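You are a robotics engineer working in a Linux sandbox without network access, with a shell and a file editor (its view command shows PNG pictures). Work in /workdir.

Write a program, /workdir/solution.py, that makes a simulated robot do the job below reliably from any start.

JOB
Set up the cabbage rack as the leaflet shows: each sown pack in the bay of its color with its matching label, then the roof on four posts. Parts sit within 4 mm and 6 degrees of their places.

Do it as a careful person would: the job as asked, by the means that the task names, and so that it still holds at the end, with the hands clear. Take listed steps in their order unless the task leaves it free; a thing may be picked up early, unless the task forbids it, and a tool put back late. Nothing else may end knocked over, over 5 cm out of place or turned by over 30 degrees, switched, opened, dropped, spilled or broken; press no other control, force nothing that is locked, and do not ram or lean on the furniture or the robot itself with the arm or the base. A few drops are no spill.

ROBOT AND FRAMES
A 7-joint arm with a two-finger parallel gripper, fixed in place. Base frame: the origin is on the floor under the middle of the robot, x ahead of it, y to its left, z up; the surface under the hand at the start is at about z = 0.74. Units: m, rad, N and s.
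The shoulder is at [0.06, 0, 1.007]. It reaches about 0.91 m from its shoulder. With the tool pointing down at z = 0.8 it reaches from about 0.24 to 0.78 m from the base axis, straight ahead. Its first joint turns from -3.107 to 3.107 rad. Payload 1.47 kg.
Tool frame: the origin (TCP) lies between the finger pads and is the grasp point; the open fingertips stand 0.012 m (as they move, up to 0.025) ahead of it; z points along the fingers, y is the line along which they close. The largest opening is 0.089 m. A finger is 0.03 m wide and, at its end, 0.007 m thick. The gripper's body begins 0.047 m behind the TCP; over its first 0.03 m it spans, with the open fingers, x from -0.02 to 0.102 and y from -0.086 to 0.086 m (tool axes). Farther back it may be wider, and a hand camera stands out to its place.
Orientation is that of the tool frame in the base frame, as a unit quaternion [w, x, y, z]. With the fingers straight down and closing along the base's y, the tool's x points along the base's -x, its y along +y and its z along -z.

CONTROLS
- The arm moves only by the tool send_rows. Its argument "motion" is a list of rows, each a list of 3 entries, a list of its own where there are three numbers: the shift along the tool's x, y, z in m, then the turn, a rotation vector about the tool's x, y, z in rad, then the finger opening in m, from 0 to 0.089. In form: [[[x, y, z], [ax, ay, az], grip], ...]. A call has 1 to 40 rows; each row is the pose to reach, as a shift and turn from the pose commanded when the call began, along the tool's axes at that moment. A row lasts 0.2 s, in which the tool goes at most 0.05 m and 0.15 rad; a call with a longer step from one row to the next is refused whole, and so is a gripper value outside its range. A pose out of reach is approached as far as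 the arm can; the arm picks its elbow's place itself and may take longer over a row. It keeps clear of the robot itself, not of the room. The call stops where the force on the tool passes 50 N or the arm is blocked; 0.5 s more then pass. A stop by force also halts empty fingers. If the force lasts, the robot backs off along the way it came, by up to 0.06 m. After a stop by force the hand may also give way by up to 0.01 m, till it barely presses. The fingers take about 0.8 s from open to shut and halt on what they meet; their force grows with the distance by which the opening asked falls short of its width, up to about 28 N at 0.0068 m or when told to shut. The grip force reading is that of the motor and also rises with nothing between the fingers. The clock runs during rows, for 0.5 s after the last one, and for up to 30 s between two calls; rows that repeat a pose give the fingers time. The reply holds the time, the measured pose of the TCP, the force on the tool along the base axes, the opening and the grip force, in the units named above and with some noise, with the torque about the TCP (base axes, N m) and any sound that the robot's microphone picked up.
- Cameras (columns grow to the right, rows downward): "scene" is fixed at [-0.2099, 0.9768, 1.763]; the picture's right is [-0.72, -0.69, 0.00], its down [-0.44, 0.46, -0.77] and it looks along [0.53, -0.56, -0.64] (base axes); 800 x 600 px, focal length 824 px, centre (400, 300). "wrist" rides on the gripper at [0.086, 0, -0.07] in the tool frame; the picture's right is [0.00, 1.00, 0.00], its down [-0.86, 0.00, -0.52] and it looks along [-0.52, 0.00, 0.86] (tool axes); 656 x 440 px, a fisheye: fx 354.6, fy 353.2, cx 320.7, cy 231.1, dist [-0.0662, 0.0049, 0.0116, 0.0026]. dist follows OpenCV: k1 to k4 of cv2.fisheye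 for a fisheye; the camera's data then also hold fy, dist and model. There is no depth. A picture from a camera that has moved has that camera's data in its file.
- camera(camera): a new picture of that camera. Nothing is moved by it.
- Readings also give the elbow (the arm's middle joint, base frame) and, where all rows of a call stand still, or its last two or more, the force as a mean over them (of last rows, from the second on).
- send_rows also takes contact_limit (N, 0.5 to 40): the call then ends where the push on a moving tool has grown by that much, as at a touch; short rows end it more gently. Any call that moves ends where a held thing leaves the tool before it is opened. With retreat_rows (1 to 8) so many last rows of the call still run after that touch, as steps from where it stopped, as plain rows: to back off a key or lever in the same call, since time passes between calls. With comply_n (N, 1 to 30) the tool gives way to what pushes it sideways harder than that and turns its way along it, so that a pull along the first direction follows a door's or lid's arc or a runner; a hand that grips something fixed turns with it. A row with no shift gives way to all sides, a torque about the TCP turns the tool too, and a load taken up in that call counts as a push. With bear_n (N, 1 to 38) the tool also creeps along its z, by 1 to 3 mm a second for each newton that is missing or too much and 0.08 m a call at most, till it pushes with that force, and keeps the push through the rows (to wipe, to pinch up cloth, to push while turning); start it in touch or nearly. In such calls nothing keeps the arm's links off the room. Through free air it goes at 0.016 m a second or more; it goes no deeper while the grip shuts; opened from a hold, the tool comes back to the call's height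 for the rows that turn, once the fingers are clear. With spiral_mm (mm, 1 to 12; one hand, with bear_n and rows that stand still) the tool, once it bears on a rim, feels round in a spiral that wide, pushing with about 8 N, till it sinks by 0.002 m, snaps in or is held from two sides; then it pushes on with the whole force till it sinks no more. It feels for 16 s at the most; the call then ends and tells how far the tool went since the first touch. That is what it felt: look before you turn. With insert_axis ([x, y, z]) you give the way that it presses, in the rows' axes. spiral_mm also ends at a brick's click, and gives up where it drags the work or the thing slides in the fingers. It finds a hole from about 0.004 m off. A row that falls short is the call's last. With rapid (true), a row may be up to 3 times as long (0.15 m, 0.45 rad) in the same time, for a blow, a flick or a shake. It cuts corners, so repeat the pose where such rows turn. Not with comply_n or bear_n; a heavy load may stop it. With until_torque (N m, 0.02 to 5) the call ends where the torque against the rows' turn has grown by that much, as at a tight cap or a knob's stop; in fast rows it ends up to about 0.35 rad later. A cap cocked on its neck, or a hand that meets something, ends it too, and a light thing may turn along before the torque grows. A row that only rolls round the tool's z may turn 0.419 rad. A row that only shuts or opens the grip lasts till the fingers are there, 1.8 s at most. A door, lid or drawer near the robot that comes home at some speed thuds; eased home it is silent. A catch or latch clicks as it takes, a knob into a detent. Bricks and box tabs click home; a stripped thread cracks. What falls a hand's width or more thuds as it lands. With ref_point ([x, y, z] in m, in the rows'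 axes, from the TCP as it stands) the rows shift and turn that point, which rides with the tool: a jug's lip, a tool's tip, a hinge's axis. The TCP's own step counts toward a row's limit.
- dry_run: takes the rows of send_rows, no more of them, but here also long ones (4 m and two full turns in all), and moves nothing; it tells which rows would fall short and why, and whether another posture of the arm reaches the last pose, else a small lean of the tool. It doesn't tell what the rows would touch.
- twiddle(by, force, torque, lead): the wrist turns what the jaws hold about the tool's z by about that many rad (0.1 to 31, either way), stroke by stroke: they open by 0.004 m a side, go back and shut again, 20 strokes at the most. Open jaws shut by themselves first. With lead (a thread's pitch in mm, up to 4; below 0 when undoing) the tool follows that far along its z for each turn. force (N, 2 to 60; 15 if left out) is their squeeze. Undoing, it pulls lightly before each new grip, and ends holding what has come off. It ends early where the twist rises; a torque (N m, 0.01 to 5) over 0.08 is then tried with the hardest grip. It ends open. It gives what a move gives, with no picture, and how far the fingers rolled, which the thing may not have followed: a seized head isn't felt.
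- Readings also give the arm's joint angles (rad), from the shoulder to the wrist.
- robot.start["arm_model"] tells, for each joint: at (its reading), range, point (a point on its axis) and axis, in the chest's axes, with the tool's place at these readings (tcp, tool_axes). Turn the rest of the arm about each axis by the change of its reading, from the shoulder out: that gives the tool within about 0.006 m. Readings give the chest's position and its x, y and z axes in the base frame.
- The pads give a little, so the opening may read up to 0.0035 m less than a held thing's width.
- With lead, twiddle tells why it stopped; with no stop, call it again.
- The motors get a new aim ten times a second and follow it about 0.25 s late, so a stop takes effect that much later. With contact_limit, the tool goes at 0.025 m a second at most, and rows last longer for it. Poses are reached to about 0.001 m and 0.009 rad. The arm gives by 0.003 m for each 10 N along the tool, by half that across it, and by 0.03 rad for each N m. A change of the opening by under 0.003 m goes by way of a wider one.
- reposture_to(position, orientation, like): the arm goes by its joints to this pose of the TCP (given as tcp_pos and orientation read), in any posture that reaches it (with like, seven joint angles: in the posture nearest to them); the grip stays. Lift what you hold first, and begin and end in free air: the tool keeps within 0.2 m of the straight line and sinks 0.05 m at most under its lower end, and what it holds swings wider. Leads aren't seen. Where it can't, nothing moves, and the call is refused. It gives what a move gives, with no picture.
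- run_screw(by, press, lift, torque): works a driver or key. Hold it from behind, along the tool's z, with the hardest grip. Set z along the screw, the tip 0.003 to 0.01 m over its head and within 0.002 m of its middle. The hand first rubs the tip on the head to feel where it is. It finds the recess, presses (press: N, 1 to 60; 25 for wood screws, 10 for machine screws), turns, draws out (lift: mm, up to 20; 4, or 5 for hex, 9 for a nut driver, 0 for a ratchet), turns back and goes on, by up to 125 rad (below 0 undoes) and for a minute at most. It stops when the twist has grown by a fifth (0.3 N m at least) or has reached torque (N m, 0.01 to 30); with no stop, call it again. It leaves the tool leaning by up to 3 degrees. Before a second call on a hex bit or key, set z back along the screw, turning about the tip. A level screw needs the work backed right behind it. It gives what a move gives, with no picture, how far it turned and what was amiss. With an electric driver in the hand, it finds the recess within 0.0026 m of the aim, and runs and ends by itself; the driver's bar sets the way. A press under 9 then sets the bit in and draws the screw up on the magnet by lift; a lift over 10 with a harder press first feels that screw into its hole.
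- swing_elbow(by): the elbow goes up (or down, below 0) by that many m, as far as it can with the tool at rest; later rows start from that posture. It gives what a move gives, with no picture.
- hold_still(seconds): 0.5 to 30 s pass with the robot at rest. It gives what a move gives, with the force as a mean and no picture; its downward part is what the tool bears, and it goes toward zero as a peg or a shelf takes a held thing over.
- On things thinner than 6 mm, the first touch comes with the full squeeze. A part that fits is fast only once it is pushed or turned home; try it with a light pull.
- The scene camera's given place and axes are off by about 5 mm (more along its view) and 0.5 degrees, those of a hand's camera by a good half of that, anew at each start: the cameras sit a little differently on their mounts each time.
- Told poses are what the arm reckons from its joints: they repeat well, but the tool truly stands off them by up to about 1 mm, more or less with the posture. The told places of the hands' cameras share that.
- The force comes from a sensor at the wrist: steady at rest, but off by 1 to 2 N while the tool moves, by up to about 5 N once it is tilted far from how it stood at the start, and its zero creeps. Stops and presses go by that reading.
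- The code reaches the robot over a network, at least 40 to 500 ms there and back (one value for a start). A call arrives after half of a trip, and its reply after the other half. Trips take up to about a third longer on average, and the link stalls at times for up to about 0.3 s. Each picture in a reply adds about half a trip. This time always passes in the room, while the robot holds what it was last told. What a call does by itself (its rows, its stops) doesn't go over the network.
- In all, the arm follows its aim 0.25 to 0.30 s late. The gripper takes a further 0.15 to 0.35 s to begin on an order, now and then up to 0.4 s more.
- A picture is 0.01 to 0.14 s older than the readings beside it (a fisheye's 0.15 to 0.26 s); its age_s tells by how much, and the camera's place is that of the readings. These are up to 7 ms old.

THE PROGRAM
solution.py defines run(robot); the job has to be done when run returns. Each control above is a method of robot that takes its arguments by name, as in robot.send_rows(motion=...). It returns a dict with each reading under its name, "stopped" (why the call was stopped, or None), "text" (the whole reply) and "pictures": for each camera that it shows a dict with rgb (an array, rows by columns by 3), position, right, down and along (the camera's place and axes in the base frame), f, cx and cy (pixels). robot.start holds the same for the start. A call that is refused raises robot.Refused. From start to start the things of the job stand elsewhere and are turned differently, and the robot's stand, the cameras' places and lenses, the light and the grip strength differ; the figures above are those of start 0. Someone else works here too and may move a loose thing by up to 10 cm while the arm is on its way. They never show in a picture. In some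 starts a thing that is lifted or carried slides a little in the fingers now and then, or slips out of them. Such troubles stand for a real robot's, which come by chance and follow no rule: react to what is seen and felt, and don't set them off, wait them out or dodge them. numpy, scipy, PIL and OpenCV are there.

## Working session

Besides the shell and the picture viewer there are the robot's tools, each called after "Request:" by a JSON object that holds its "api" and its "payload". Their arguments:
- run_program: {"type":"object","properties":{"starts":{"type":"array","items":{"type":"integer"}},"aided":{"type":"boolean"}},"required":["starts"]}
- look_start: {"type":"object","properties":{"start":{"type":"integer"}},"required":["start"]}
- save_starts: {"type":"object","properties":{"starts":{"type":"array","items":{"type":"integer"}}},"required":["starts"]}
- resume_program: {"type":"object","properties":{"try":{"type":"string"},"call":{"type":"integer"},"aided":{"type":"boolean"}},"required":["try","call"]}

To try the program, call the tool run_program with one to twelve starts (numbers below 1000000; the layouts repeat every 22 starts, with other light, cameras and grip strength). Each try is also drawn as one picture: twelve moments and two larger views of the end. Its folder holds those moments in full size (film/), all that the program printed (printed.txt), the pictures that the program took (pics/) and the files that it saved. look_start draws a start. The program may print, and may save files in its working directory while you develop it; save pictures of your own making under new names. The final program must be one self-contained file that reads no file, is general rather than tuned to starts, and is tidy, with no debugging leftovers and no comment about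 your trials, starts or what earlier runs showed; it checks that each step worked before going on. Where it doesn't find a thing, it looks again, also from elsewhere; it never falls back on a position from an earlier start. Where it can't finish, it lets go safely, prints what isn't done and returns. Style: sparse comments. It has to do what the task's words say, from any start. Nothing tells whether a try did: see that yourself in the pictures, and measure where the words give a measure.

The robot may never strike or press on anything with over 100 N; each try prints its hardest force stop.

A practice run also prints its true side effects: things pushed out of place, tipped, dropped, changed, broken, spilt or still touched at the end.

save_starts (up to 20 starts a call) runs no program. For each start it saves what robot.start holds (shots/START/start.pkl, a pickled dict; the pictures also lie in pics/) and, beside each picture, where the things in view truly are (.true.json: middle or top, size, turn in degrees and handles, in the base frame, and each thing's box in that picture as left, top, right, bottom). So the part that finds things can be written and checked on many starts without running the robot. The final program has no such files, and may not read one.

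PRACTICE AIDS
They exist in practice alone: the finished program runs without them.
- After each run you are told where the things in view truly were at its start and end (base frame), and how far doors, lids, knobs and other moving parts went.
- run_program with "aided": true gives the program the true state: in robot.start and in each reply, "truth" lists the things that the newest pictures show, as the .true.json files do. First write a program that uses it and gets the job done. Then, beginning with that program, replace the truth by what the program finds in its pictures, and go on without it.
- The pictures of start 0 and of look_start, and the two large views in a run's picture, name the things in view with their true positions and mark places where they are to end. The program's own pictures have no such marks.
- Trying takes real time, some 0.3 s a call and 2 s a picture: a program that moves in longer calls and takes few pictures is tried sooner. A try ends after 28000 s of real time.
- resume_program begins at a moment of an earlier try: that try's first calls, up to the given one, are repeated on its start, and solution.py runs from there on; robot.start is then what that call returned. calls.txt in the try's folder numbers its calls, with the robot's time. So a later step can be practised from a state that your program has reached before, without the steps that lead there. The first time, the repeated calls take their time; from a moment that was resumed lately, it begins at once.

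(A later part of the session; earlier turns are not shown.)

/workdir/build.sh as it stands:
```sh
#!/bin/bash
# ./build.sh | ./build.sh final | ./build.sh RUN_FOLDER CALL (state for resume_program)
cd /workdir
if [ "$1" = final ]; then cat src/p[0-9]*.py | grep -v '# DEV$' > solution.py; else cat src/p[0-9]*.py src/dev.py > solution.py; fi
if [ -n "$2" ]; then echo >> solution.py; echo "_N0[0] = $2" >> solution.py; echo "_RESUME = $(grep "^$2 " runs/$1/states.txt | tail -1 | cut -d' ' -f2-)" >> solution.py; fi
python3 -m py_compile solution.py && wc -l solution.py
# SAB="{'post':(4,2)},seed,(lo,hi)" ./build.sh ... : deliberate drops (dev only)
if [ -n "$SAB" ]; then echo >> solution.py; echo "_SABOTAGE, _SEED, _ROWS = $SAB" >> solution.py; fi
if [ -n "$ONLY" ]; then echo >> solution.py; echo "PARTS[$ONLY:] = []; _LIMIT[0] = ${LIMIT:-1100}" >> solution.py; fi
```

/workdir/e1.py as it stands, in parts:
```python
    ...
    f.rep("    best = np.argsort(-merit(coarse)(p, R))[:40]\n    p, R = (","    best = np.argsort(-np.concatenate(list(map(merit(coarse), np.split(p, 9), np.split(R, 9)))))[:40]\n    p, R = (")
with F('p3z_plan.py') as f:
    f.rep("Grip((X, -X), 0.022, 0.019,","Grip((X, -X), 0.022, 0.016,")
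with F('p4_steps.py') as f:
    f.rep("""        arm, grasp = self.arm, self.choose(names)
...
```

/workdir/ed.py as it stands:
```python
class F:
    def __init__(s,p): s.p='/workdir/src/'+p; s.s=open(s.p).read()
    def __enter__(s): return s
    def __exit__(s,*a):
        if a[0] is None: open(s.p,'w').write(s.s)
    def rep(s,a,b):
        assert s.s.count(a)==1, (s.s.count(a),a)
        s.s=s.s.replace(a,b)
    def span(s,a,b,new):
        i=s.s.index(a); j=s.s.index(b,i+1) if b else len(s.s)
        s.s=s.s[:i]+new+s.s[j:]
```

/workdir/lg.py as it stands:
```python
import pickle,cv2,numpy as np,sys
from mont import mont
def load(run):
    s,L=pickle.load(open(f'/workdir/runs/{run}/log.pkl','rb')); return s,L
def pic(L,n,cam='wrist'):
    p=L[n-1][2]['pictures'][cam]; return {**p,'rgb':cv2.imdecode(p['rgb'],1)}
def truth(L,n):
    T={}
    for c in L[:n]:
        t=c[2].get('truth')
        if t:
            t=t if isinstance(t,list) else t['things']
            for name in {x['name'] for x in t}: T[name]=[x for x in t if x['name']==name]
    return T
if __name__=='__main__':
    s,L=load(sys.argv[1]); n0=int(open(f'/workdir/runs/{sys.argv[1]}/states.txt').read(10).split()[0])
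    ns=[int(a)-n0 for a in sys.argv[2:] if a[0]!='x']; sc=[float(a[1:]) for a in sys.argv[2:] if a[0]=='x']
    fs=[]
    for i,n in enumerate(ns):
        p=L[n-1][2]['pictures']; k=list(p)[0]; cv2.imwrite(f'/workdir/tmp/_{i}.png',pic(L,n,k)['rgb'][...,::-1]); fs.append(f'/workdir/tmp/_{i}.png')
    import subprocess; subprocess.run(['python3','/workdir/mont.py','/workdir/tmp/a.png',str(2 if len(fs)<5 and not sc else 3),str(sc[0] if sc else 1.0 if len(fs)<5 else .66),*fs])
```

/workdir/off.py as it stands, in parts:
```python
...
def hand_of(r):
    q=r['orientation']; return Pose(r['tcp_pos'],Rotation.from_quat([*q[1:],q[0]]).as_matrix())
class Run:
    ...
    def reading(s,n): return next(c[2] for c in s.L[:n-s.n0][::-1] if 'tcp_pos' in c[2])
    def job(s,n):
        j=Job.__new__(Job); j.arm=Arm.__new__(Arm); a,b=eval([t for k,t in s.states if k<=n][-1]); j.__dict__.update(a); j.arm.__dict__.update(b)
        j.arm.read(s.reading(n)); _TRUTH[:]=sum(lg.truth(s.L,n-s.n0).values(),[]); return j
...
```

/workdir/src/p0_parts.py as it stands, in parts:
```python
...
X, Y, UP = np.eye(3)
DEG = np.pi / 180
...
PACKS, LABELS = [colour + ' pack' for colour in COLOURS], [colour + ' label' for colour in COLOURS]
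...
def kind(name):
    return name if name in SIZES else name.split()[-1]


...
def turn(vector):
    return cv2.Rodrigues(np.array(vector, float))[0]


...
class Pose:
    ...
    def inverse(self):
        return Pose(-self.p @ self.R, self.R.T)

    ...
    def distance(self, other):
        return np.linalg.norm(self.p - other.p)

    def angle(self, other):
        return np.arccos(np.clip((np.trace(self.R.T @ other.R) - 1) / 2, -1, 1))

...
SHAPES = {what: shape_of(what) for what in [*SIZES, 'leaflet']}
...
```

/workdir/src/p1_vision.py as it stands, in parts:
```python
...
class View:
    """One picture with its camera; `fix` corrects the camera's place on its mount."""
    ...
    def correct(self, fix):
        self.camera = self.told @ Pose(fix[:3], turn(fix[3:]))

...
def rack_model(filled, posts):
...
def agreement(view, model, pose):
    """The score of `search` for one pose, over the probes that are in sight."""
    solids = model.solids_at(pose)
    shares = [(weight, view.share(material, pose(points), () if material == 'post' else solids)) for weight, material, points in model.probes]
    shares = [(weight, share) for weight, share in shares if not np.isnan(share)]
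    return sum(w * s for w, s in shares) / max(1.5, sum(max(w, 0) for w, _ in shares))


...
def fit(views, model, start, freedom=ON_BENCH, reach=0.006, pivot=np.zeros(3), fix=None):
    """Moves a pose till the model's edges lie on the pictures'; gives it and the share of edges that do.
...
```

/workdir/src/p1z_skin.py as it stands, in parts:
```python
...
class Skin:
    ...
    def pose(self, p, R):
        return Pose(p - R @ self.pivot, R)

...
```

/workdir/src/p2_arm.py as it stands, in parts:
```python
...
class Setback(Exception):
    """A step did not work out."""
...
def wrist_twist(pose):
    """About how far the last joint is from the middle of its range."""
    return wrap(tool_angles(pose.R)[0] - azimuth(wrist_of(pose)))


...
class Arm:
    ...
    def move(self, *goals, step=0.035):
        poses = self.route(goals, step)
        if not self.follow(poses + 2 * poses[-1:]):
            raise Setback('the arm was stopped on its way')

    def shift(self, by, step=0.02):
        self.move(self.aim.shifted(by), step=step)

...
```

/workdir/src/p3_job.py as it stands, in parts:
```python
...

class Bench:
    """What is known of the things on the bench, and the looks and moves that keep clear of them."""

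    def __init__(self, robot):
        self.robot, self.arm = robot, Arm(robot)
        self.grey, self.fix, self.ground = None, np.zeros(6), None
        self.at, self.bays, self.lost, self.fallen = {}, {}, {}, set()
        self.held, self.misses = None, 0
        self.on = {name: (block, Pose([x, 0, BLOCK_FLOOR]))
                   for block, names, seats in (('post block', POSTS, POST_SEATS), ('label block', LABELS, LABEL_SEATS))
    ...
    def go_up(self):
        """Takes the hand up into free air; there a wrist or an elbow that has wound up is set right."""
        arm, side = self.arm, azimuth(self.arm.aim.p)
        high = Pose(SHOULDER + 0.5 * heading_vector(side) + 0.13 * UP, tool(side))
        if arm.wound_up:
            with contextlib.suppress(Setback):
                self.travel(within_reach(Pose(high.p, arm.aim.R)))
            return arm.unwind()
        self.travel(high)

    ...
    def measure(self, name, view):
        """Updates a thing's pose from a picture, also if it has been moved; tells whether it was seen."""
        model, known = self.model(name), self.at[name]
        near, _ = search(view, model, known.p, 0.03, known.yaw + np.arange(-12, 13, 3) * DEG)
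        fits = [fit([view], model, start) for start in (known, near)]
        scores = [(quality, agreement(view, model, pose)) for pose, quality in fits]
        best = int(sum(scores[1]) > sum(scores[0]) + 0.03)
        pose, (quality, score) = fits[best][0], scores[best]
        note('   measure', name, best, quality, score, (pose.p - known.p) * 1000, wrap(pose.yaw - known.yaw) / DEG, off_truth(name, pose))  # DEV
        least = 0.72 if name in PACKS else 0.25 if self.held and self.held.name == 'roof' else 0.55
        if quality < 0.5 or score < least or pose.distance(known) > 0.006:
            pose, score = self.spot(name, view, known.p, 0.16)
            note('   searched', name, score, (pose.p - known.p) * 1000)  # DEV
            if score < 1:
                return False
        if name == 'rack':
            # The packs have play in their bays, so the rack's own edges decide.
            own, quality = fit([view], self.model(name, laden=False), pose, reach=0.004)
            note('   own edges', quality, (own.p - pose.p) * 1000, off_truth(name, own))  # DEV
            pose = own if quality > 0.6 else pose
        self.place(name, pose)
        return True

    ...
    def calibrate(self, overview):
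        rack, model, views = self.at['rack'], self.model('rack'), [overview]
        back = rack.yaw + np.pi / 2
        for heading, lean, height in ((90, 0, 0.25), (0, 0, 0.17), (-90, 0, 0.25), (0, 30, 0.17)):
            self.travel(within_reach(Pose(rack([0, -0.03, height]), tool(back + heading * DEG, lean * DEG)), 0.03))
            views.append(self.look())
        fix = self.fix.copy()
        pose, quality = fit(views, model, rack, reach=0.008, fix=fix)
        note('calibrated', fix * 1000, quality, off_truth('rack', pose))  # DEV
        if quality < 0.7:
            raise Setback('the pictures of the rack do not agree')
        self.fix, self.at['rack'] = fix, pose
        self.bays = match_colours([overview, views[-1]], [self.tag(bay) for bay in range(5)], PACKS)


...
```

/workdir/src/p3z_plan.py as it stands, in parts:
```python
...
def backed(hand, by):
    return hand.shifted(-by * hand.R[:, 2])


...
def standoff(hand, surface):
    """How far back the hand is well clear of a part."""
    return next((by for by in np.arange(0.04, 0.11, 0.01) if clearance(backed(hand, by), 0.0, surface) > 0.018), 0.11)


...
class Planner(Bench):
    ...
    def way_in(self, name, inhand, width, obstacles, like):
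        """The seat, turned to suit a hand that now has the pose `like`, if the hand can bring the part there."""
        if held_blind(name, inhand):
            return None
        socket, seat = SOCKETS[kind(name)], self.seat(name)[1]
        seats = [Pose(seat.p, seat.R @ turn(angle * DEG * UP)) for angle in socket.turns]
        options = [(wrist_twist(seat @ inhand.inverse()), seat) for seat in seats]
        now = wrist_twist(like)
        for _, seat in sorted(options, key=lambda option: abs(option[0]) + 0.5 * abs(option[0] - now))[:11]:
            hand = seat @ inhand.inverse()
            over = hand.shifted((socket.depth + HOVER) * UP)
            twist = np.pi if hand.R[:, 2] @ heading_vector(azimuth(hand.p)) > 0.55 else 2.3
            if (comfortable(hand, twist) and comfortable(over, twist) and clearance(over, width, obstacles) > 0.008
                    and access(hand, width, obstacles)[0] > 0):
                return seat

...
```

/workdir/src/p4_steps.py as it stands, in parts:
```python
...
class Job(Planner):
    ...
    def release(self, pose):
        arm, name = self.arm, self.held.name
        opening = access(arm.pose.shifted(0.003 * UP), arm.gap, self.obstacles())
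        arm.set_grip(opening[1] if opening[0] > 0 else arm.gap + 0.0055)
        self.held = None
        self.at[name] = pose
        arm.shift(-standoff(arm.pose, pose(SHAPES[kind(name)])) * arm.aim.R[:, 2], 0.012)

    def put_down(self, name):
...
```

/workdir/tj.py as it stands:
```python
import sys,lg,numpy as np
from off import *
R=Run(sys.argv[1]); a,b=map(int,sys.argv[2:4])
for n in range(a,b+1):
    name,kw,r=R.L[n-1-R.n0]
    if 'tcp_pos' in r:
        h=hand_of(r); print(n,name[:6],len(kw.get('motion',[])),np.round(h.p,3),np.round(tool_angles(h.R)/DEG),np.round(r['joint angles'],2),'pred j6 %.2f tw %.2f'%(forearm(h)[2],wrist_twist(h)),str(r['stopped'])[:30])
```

View /workdir/tmp/a.png

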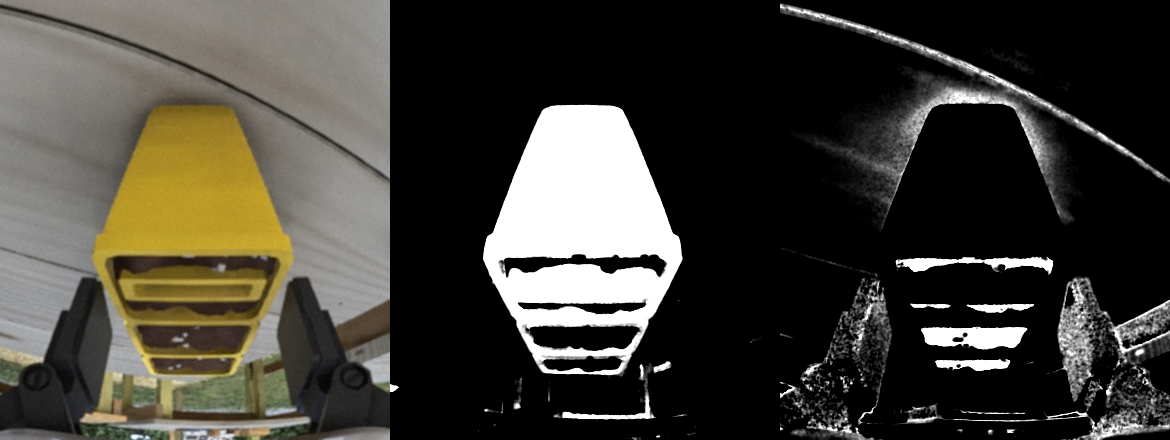

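```bash
cd /workdir && python3 - <<'E'
from ed import F
with F('p3_job.py') as f:
    f.rep("least = 0.72 if name in PACKS else","least = min(0.72, 1.5 - quality) if name in PACKS else")
with F('p3z_plan.py') as f:
    f.span("        seats = [Pose(seat.p, seat.R @ turn(angle","            hand = seat @ inhand.inverse()","""        now = wrist_twist(like)

        def effort(turned):
            twist = wrist_twist(turned @ inhand.inverse())
            return abs(twist) + 0.5 * abs(twist - now) + (name in LABELS) * turned.angle(seat)

        for seat in sorted((Pose(seat.p, seat.R @ turn(angle * DEG * UP)) for angle in socket.turns), key=effort)[:11]:
""")
E
sed -n '/def way_in/,/def can_take/p' src/p3z_plan.py; grep -E "^(14[2-9]|15[0-2]) " runs/034_start111/notes.txt | cut -c1-150; python3 tj.py 034_start111 139 141 | cut -c1-200; python3 lg.py 034_start111 138 x1
```

```text
    def way_in(self, name, inhand, width, obstacles, like):
        """The seat, turned to suit a hand that now has the pose `like`, if the hand can bring the part there."""
        if held_blind(name, inhand):
            return None
        socket, seat = SOCKETS[kind(name)], self.seat(name)[1]
        now = wrist_twist(like)

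        def effort(turned):
            twist = wrist_twist(turned @ inhand.inverse())
            return abs(twist) + 0.5 * abs(twist - now) + (name in LABELS) * turned.angle(seat)

        for seat in sorted((Pose(seat.p, seat.R @ turn(angle * DEG * UP)) for angle in socket.turns), key=effort)[:11]:
            hand = seat @ inhand.inverse()
            over = hand.shifted((socket.depth + HOVER) * UP)
            twist = np.pi if hand.R[:, 2] @ heading_vector(azimuth(hand.p)) > 0.55 else 2.3
            if (comfortable(hand, twist) and comfortable(over, twist) and clearance(over, width, obstacles) > 0.008
                    and access(hand, width, obstacles)[0] > 0):
                return seat

    def can_take(self, grasp, pose, obstacles, room):
144 292s    measure green pack 0 0.954 0.999 [0.298 0.301 0.0001] -0.00795 T[0.9 -0.2 -0.0 y0.4 t0]
144 292s STEP pick ['green pack']
144 292s    plan green pack 0 0.002 [0 -2.45 59.6] [5.4 12 -0] 0.042 False
146 294s    measure green pack 0 0.961 0.998 [-0.0867 -0.0328 0.0001] -0.0381 T[0.8 -0.2 -0.0 y0.4 t0]
149 298s    measure green pack 0 0.971 0.994 [-0.167 -0.137 -0] 0.112 T[0.7 -0.4 -0.0 y0.5 t0]
150 301s    gripped green pack 0.0416 [0.5 0 -0.3] [-0.607 -0.141 0.0941]
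151 303s STEP carry
139 send_r 3 [0.604 0.294 0.845] [ 6.  0. -0.] [ 0.61  0.63 -0.15  1.53  0.11  0.99  0.34] pred j6 0.99 tw -0.40 None
140 send_r 8 [0.605 0.294 0.823] [ 6.  0. -0.] [ 0.61  0.66 -0.15  1.54  0.11  0.95  0.34] pred j6 0.94 tw -0.40 stopped in row 7: the force on
141 send_r 4 [0.604 0.293 0.845] [ 6.  0. -0.] [ 0.61  0.62 -0.15  1.53  0.1   0.99  0.34] pred j6 0.98 tw -0.40 None
```

View /workdir/tmp/_0.png

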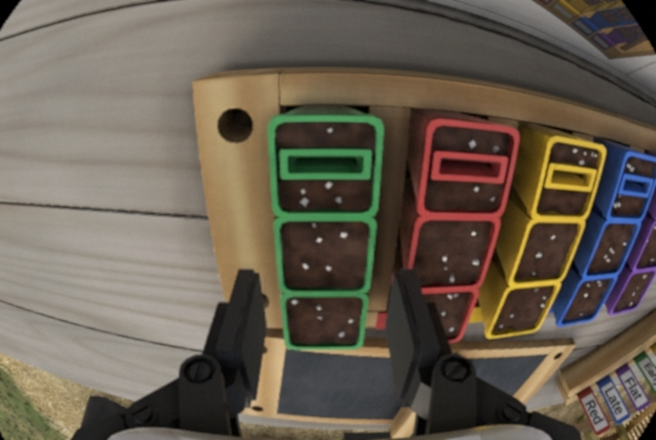

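```bash
cd /workdir && grep -E "^(8[5-9]|9[0-9]|10[0-9]|11[0-9]) " runs/034_start111/notes.txt | grep -v "own edges" | cut -c1-200 | head -24; grep -E "green pack" runs/034_start111/notes.txt | awk '$1>100 && $1<175' | cut -c1-170
```

```text
85 176s STEP carry
87 185s    held green pack 0.933 0.853 [0.387 2.06 0.0735] [0.0558 0.215 -0.107] T[0.7 -0.5 0.7 y0.3 t0]
87 185s    measure rack 0 0.821 0.856 [0.487 -0.497 0.0008] 0.163 T[1.0 -1.0 -0.0 y0.5 t0]
92 195s    lowered [0.817 0.702 0.384] [0.6 0.4 0.2] 0.0416
94 198s    STOP None [0.62 0.296 0.848] [0.626 0.297 0.858] [0.4 0.2 -0.1] 0.0475 [0.431 1.2 0.035 0.471 0.084 1.8 0.353]
94 198s SETBACK the arm was stopped on its way
97 201s    measure green pack 0 0.849 1 [-0.801 -0.107 0.0001] -0.263 T[0.1 -0.6 -0.0 y0.2 t0]
97 201s STEP pick ['green pack', 'yellow pack']
97 201s    plan yellow pack 1 0.004 [1.02 -42.4 53.7] [6.15 44.6 14.3] 0.0522 False
100 212s    measure yellow pack 0 0.98 0.935 [-0.754 -0.987 0.0002] 0.27 T[1.2 -0.4 0.0 y0.1 t0]
103 216s    measure yellow pack 0 0.966 0.913 [0.0587 -0.284 0.0004] -0.0014 T[1.3 -0.7 0.0 y0.1 t0]
104 219s    gripped yellow pack 0.0416 [0.7 -0.1 2.3] [0.498 0.0828 1.21]
105 221s STEP carry
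106 221s    held yellow pack 0.977 0.928 [7.13 1.08 0.855] [-1.29 -7.06 0.122] T[1.7 0.1 -0.3 y-0.1 t6]
106 221s    free place 1 0.03 True 45 [0.512 0.453 0.74]
108 228s    held yellow pack 0.977 0.931 [0.932 -1.36 -0.374] [-0.111 -0.433 0.0122] T[0.9 -0.3 -0.5 y-0.1 t1]
111 234s    lowered [0.43 -0.0081 0.17] [-0.2 1.4 0.2] 0.0416
114 238s    measure yellow pack 0 0.964 0.937 [-0.0543 0.359 0.0001] -0.149 T[0.5 -0.1 0.0 y-0.2 t0]
114 238s STEP pick ['green pack', 'yellow pack']
116 244s    reposture [0.639 0.098 0.035 1.4 -0.002 1.6 -0.003]
116 244s    plan yellow pack 0 0.004 [0 0 56.8] [92.8 0 -0] 0.042 False
119 250s    measure yellow pack 0 0.954 0.958 [0.544 -1.34 0.0001] 0.00609 T[1.0 -1.4 0.0 y-0.1 t0]
114 238s STEP pick ['green pack', 'yellow pack']
135 278s STEP pick ['green pack']
135 278s    plan green pack 0 0.002 [0 0 56.8] [5.25 0 -0] 0.042 False
138 283s    measure green pack 0 0.874 0.991 [0.553 0.0795 0] 0.166 T[0.6 -0.5 -0.0 y0.4 t0]
141 289s SETBACK the fingers met something on the way to the green pack
144 292s    measure green pack 0 0.954 0.999 [0.298 0.301 0.0001] -0.00795 T[0.9 -0.2 -0.0 y0.4 t0]
144 292s STEP pick ['green pack']
144 292s    plan green pack 0 0.002 [0 -2.45 59.6] [5.4 12 -0] 0.042 False
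146 294s    measure green pack 0 0.961 0.998 [-0.0867 -0.0328 0.0001] -0.0381 T[0.8 -0.2 -0.0 y0.4 t0]
149 298s    measure green pack 0 0.971 0.994 [-0.167 -0.137 -0] 0.112 T[0.7 -0.4 -0.0 y0.5 t0]
150 301s    gripped green pack 0.0416 [0.5 0 -0.3] [-0.607 -0.141 0.0941]
153 305s    held green pack 1 0.998 [0.765 0.886 0.186] [0.649 -0.46 0.13] T[0.7 -0.6 0.1 y-0.1 t0]
161 318s    seated green pack 0.961 [-0.349 0.188 0.729] 0.38 True T[0.4 -0.7 0.7 y0.4 t0]
```

```bash
cd /workdir && python3 - <<'E'
from ed import F
with F('p4_steps.py') as f:
    f.rep("""        arm.shift(-standoff(arm.pose, pose(SHAPES[kind(name)])) * arm.aim.R[:, 2], 0.012)
""","""        with contextlib.suppress(Setback):
            arm.move(backed(arm.aim, standoff(arm.pose, pose(SHAPES[kind(name)]))), step=0.012)
""")
E
grep -E "^(21[0-6]) " runs/034_start100/notes.txt | cut -c1-150; echo; grep -E "^(9|1[0-9]|2[0-3]) " runs/034_start107/notes.txt | grep -E "rack|calib" | cut -c1-130; echo;  grep -E "^(13[5-9]|14[0-3]) " runs/034_start103/notes.txt | grep rack| cut -c1-130; for d in runs/034_start*; do grep -E "own edges" $d/notes.txt | awk '{print $5}' | sort -n | head -3 | tr '\n' ' '; echo -n "| "; done; echo; grep -h "lowered" runs/034_start*/notes.txt | tr -d '[]' | awk '$6>5 || $6<-5' | cut -c1-100; grep -h "^.* cpu" runs/034_start*/notes.txt | awk '{printf "%s ", $4}'
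```

```text
211 435s    measure post block 0 0.856 0.946 [-0.354 0.0183 0.0001] -0.035 
214 443s    gripped second post 0.016 [-0.8 0.7 -0.1] [-0.507 0.177 -0.397]
215 445s STEP carry
215 445s    tight way -0.00199 [-0.0048 0.0093] [0.577 0.225 1.01]

11 36s    measure rack 0 0.405 0.938 [1 -3.28 -0] -0.196 T[-1.9 1.3 -0.0 y-0.2 t0]
11 36s    searched rack 0.7 [0.956 -5.56 -0.0001]
13 39s    measure rack 0 0.38 0.938 [0.0031 -3.66 -0] -0.125 T[-2.9 1.0 -0.0 y-0.1 t0]
13 39s    searched rack 0.692 [0.107 -5.55 -0.0003]
15 42s    measure rack 0 0.594 0.984 [0.775 -6.13 -0.0002] -0.22 T[-2.1 -1.5 -0.0 y-0.2 t0]
15 42s    searched rack 1.77 [0.786 -6.31 -0.0002]
23 62s calibrated [-0.85 -1.49 -9.34 -3.04 -2.08 -0.658] 0.864 T[-0.7 -0.6 -0.0 y-0.2 t0]

138 258s    measure rack 0 0.449 0.894 [-0.165 -0.397 -0.0004] 0.626 T[1.3 2.0 -0.0 y1.0 t0]
138 258s    searched rack 0.487 [-0.166 -0.397 0.0005]
140 263s    measure rack 0 0.674 0.891 [-0.0446 -0.416 0.0001] 0.0795 T[1.4 2.0 -0.0 y0.4 t0]
142 268s    measure rack 0 0.468 0.929 [0.924 -0.115 -0.0001] 0.644 T[1.9 1.6 -0.0 y0.9 t0]
142 268s    searched rack 0.534 [0.923 -0.114 0.0007]
0.545 0.623 0.658 | 0.464 0.566 0.716 | 0.612 0.628 0.667 | 0.588 0.614 0.649 | 0.633 0.639 0.695 | 0.626 0.643 0.643 | 0.552 0.565 0.617 | 0.534 0.588 0.593 | 0.506 0.523 0.641 | 0.46 0.464 0.551 | 0.558 0.625 0.67 | 0.509 0.553 0.645 | 
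124 233s    lowered 0.138 0.0184 7.02 -0.1 0.1 -1.5 0.0411
228 496s    lowered 2.1 1.92 29.9 0.1 -1.5 8.6 0.0159
19.5 25.1 22 18.2 24.4 17.3 18.4 26.3 20.1 30.6 20.5 17.3 
```

```bash
cd /workdir && grep -h "calibrated" runs/0[123]*/notes.txt | tr -d '[]' | awk '{print $10, $6}' | sort -n | head -4 | tr '\n' '|'; echo; grep -h "calibrated" runs/0[123]*/notes.txt | tr -d '[]' | awk '{print $6}' | sort -n | uniq | sed -n '1,3p;$p' | tr '\n' ' '; echo; grep -h "^[0-9]* [0-9]*s survey" runs/03[24]*/notes.txt | grep roo | awk '$1<14' | tail -8 | cut -c1-150; sed -n '/def spot/,/def facing/p;/def measure/,/def glance/p' src/p3_job.py
```

```text
0.754 -1.32|0.756 6.29|0.81 0.959|0.827 6.33|
-9.34 -6.74 -5.47 6.41 
7 20s survey -15.9 0.42 rac 1.85 roo 1.80 pos 1.80 lab 1.85 gre 1.79 red 1.85 yel 0.64 blu 1.83 pur 1.85
9 28s survey 46 0.66 rac 1.85 roo 1.80 pos 1.80 lab 1.85 gre 1.82 red 1.85 yel 1.78 blu 1.83 pur 1.85
5 11s survey 12.5 0.42 rac 1.89 roo 1.80 pos 1.79 lab 0.58 gre 1.81 red 1.85 yel 0.73 blu 1.86 pur 1.80
7 16s survey 50.5 0.42 rac 1.89 roo 1.80 pos 1.79 lab 0.58 gre 1.81 red 1.85 yel 1.74 blu 1.86 pur 1.88
9 23s survey -21.5 0.42 rac 1.89 roo 1.80 pos 1.81 lab 0.73 gre 1.81 red 1.85 yel 1.74 blu 1.86 pur 1.88
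11 27s survey -25.6 0.42 rac 1.89 roo 1.80 pos 1.84 lab 1.75 gre 1.81 red 1.85 yel 1.74 blu 1.86 pur 1.88
5 11s survey 12.5 0.42 rac 1.77 roo 1.71 pos 1.78 lab 1.68 gre 1.75 red 1.84 yel 0.31 blu 1.86 pur 0.50
7 16s survey 50.5 0.42 rac 1.80 roo 1.73 pos 1.78 lab 1.68 gre 1.86 red 1.84 yel 1.77 blu 1.86 pur 1.87
    def spot(self, name, view, centre, within):
        """Searches a picture for a thing that stands on the bench; gives the best pose and a score, over 1 if sure."""
        model = self.model(name)
        pose, score = search(view, model, centre, within, taken=self.taken(name))
        pose, quality = fit([view], model, pose)
        sure = score > 0.5 and quality > 0.5 and agreement(view, model, pose) > 0.72
        return self.facing(name, pose), sure + 0.6 * score + 0.3 * quality

    def facing(self, name, pose):
    def measure(self, name, view):
        """Updates a thing's pose from a picture, also if it has been moved; tells whether it was seen."""
        model, known = self.model(name), self.at[name]
        near, _ = search(view, model, known.p, 0.03, known.yaw + np.arange(-12, 13, 3) * DEG)
        fits = [fit([view], model, start) for start in (known, near)]
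        scores = [(quality, agreement(view, model, pose)) for pose, quality in fits]
        best = int(sum(scores[1]) > sum(scores[0]) + 0.03)
        pose, (quality, score) = fits[best][0], scores[best]
        note('   measure', name, best, quality, score, (pose.p - known.p) * 1000, wrap(pose.yaw - known.yaw) / DEG, off_truth(name, pose))  # DEV
        least = min(0.72, 1.5 - quality) if name in PACKS else 0.25 if self.held and self.held.name == 'roof' else 0.55
        if quality < 0.5 or score < least or pose.distance(known) > 0.006:
            pose, score = self.spot(name, view, known.p, 0.16)
            note('   searched', name, score, (pose.p - known.p) * 1000)  # DEV
            if score < 1:
                return False
        if name == 'rack':
            # The packs have play in their bays, so the rack's own edges decide.
            own, quality = fit([view], self.model(name, laden=False), pose, reach=0.004)
            note('   own edges', quality, (own.p - pose.p) * 1000, off_truth(name, own))  # DEV
            pose = own if quality > 0.6 else pose
        self.place(name, pose)
        return True

    def glance(self, view, but=None):
```

```bash
cd /workdir && python3 - <<'E'
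from ed import F
with F('p3_job.py') as f:
    f.rep("""class Bench:
""","""def proven(name, quality, score, least=0.72):
    \"\"\"Whether enough of a thing's edges and of its colours were found; plenty of the one makes up for the other.\"\"\"
    return (quality > 0.5 and score > min(least, 1.5 - quality)) or (name in ('rack', 'roof') and quality > 0.3 and score > 0.85)


class Bench:
""")
    f.rep("sure = score > 0.5 and quality > 0.5 and agreement(view, model, pose) > 0.72","sure = score > 0.5 and proven(name, quality, agreement(view, model, pose))")
    f.rep("least = min(0.72, 1.5 - quality) if name in PACKS else","least = 0.72 if name in PACKS else")
    f.rep("if quality < 0.5 or score < least or pose.distance(known) > 0.006:","if not proven(name, quality, score, least) or pose.distance(known) > 0.006:")
    f.rep("""        pose, quality = fit(views, model, rack, reach=0.008, fix=fix)
""","""        pose, _ = fit(views, model, rack, reach=0.012, fix=fix)
        pose, quality = fit(views, model, pose, fix=fix)
""")
    f.rep("        if quality < 0.7:\n            raise Setback('the pictures","        if quality < 0.55:\n            raise Setback('the pictures")
E
cat > tc.py <<'E'
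from off import *
import glob,re
for d in sorted(glob.glob('runs/034_start*'))+sorted(glob.glob('runs/032_start*')):
    r=Run(d.split('/')[-1]); l=[l for l in open(d+'/notes.txt') if 'calibrated' in l][0]; n=int(l.split()[0]); j=r.job(r.states[1][0])
    ns=[k for k in range(n,0,-1) if r.L[k-1][0]=='camera'][:5][::-1]
    views=[View(lg.pic(r.L,k),j.grey,np.zeros(6),hand_of(r.reading(k)),r.reading(k)['finger_gap']) for k in ns]
    m=rack_model([],[]); rack,_=fit(views[:1],m,j.at['rack']); out=[]
    for reach in (.008,.012):
        fix=np.zeros(6); p,q=fit(views,m,rack,reach=reach,fix=fix); p2,q2=fit(views,m,p,fix=fix); out.append('%.2f %.2f %s'%(q,q2,np.round((fix-j.fix)*1000,1)))
    print(d[-3:],*out)
E
python3 tc.py | cut -c1-140
```

```text
100 0.89 0.89 [ 0. -0. -0. -0. -0. -0.] 0.89 0.89 [ 0.  0. -0.  0. -0. -0.]
101 0.75 0.75 [ 0.   0.   0.   0.1 -0.  -0. ] 0.82 0.82 [ 0.1 -1.5 -0.8 -3.3 -0.7  0.1]
102 0.90 0.90 [-0.  0.  0.  0.  0.  0.] 0.90 0.90 [-0.  0.  0.  0.  0. -0.]
103 0.81 0.81 [-0. -0. -0. -0. -0. -0.] 0.81 0.81 [-0. -0. -0. -0.  0.  0.]
104 0.85 0.85 [-0.  0.  0.  0.  0.  0.] 0.85 0.85 [-0. -0. -0. -0. -0.  0.]
105 0.88 0.87 [-0.  -0.  -0.  -0.   0.  -0.1] 0.88 0.87 [-0. -0. -0.  0.  0. -0.]
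106 0.86 0.86 [-0.  0. -0.  0.  0.  0.] 0.86 0.86 [-0.  0. -0.  0.  0.  0.]
107 0.86 0.86 [ 0. -0.  0. -0. -0.  0.] 0.86 0.86 [-0. -0. -0.  0. -0. -0.]
110 0.84 0.84 [ 0.  0. -0.  0. -0.  0.] 0.84 0.84 [ 0.  0. -0.  0. -0. -0.]
111 0.87 0.87 [-0. -0. -0. -0.  0. -0.] 0.87 0.87 [-0. -0. -0. -0.  0.  0.]
112 0.89 0.89 [ 0. -0. -0. -0. -0.  0.] 0.89 0.89 [-0. -0. -0. -0. -0.  0.]
113 0.88 0.88 [-0. -0. -0. -0.  0.  0.] 0.88 0.88 [-0. -0. -0. -0.  0.  0.]
t88 0.91 0.91 [-0.   0.   0.1 -0.1  0.1  0.1] 0.91 0.91 [-0.   0.   0.1 -0.1  0.1  0.1]
t89 0.86 0.86 [-0.   0.8  0.3  1.9  0.1  1. ] 0.86 0.86 [-0.   0.8  0.3  1.9  0.1  1. ]
t90 0.81 0.81 [ 0.2  0.1  0.3  0.3 -0.2 -0.3] 0.81 0.81 [ 0.1  0.1  0.3  0.3 -0.2 -0.3]
t91 0.90 0.90 [-0.   0.1  0.1  0.   0.1  0.3] 0.90 0.90 [-0.   0.1  0.1 -0.   0.1  0.3]
t92 0.73 0.73 [-0.   0.   0.1  0.2  0.2 -0.6] 0.89 0.89 [ 1.1 -1.1 -0.5  1.2  1.8 -1.3]
t93 0.91 0.91 [ 0.   0.   0.1  0.1 -0.1  0. ] 0.91 0.91 [ 0.   0.   0.1  0.1 -0.1  0. ]
t94 0.89 0.89 [ 0.  -0.1 -0.  -0.3 -0.1 -0.1] 0.89 0.89 [ 0.  -0.1 -0.  -0.3 -0.1 -0.1]
t95 0.90 0.90 [-0.   0.   0.1  0.   0.   0.1] 0.90 0.90 [-0.   0.   0.1 -0.   0.   0.1]
t96 0.86 0.86 [ 0.1  0.   0.  -0.  -0.1  0.1] 0.86 0.86 [ 0.1  0.   0.  -0.  -0.1  0.1]
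t97 0.89 0.89 [ 0.   0.1  0.1  0.  -0.1  0. ] 0.89 0.89 [ 0.   0.1  0.1  0.  -0.1  0. ]
t98 0.88 0.88 [-0.1 -0.   0.1 -0.2  0.1  0.2] 0.88 0.89 [-0.1 -0.   0.1 -0.2  0.1  0.2]
t99 0.88 0.89 [-0.2  0.2  0.2  0.5  0.3 -0.3] 0.89 0.89 [-0.2  0.2  0.2  0.5  0.3 -0.3]
```

```bash
cd /workdir && python3 - <<'E'
from ed import F
with F('p3_job.py') as f:
    f.rep("""        fix = self.fix.copy()
        pose, _ = fit(views, model, rack, reach=0.012, fix=fix)
        pose, quality = fit(views, model, pose, fix=fix)
""","""        fixes = {reach: np.zeros(6) for reach in (0.008, 0.012, 0.018)}
        fits = [(*fit(views, model, rack, reach=reach, fix=fix), fix) for reach, fix in fixes.items()]
        pose, quality, fix = max(fits, key=lambda found: found[1])
        for view in views:
            view.correct(fix)
""")
E
cp -r src old/src_034; SAB="{'pack':(5,.5),'label':(5,.7),'post':(4,.6),'roof':(1,.5)},1,(5,22)" ./build.sh
```

```text
2235 solution.py
```

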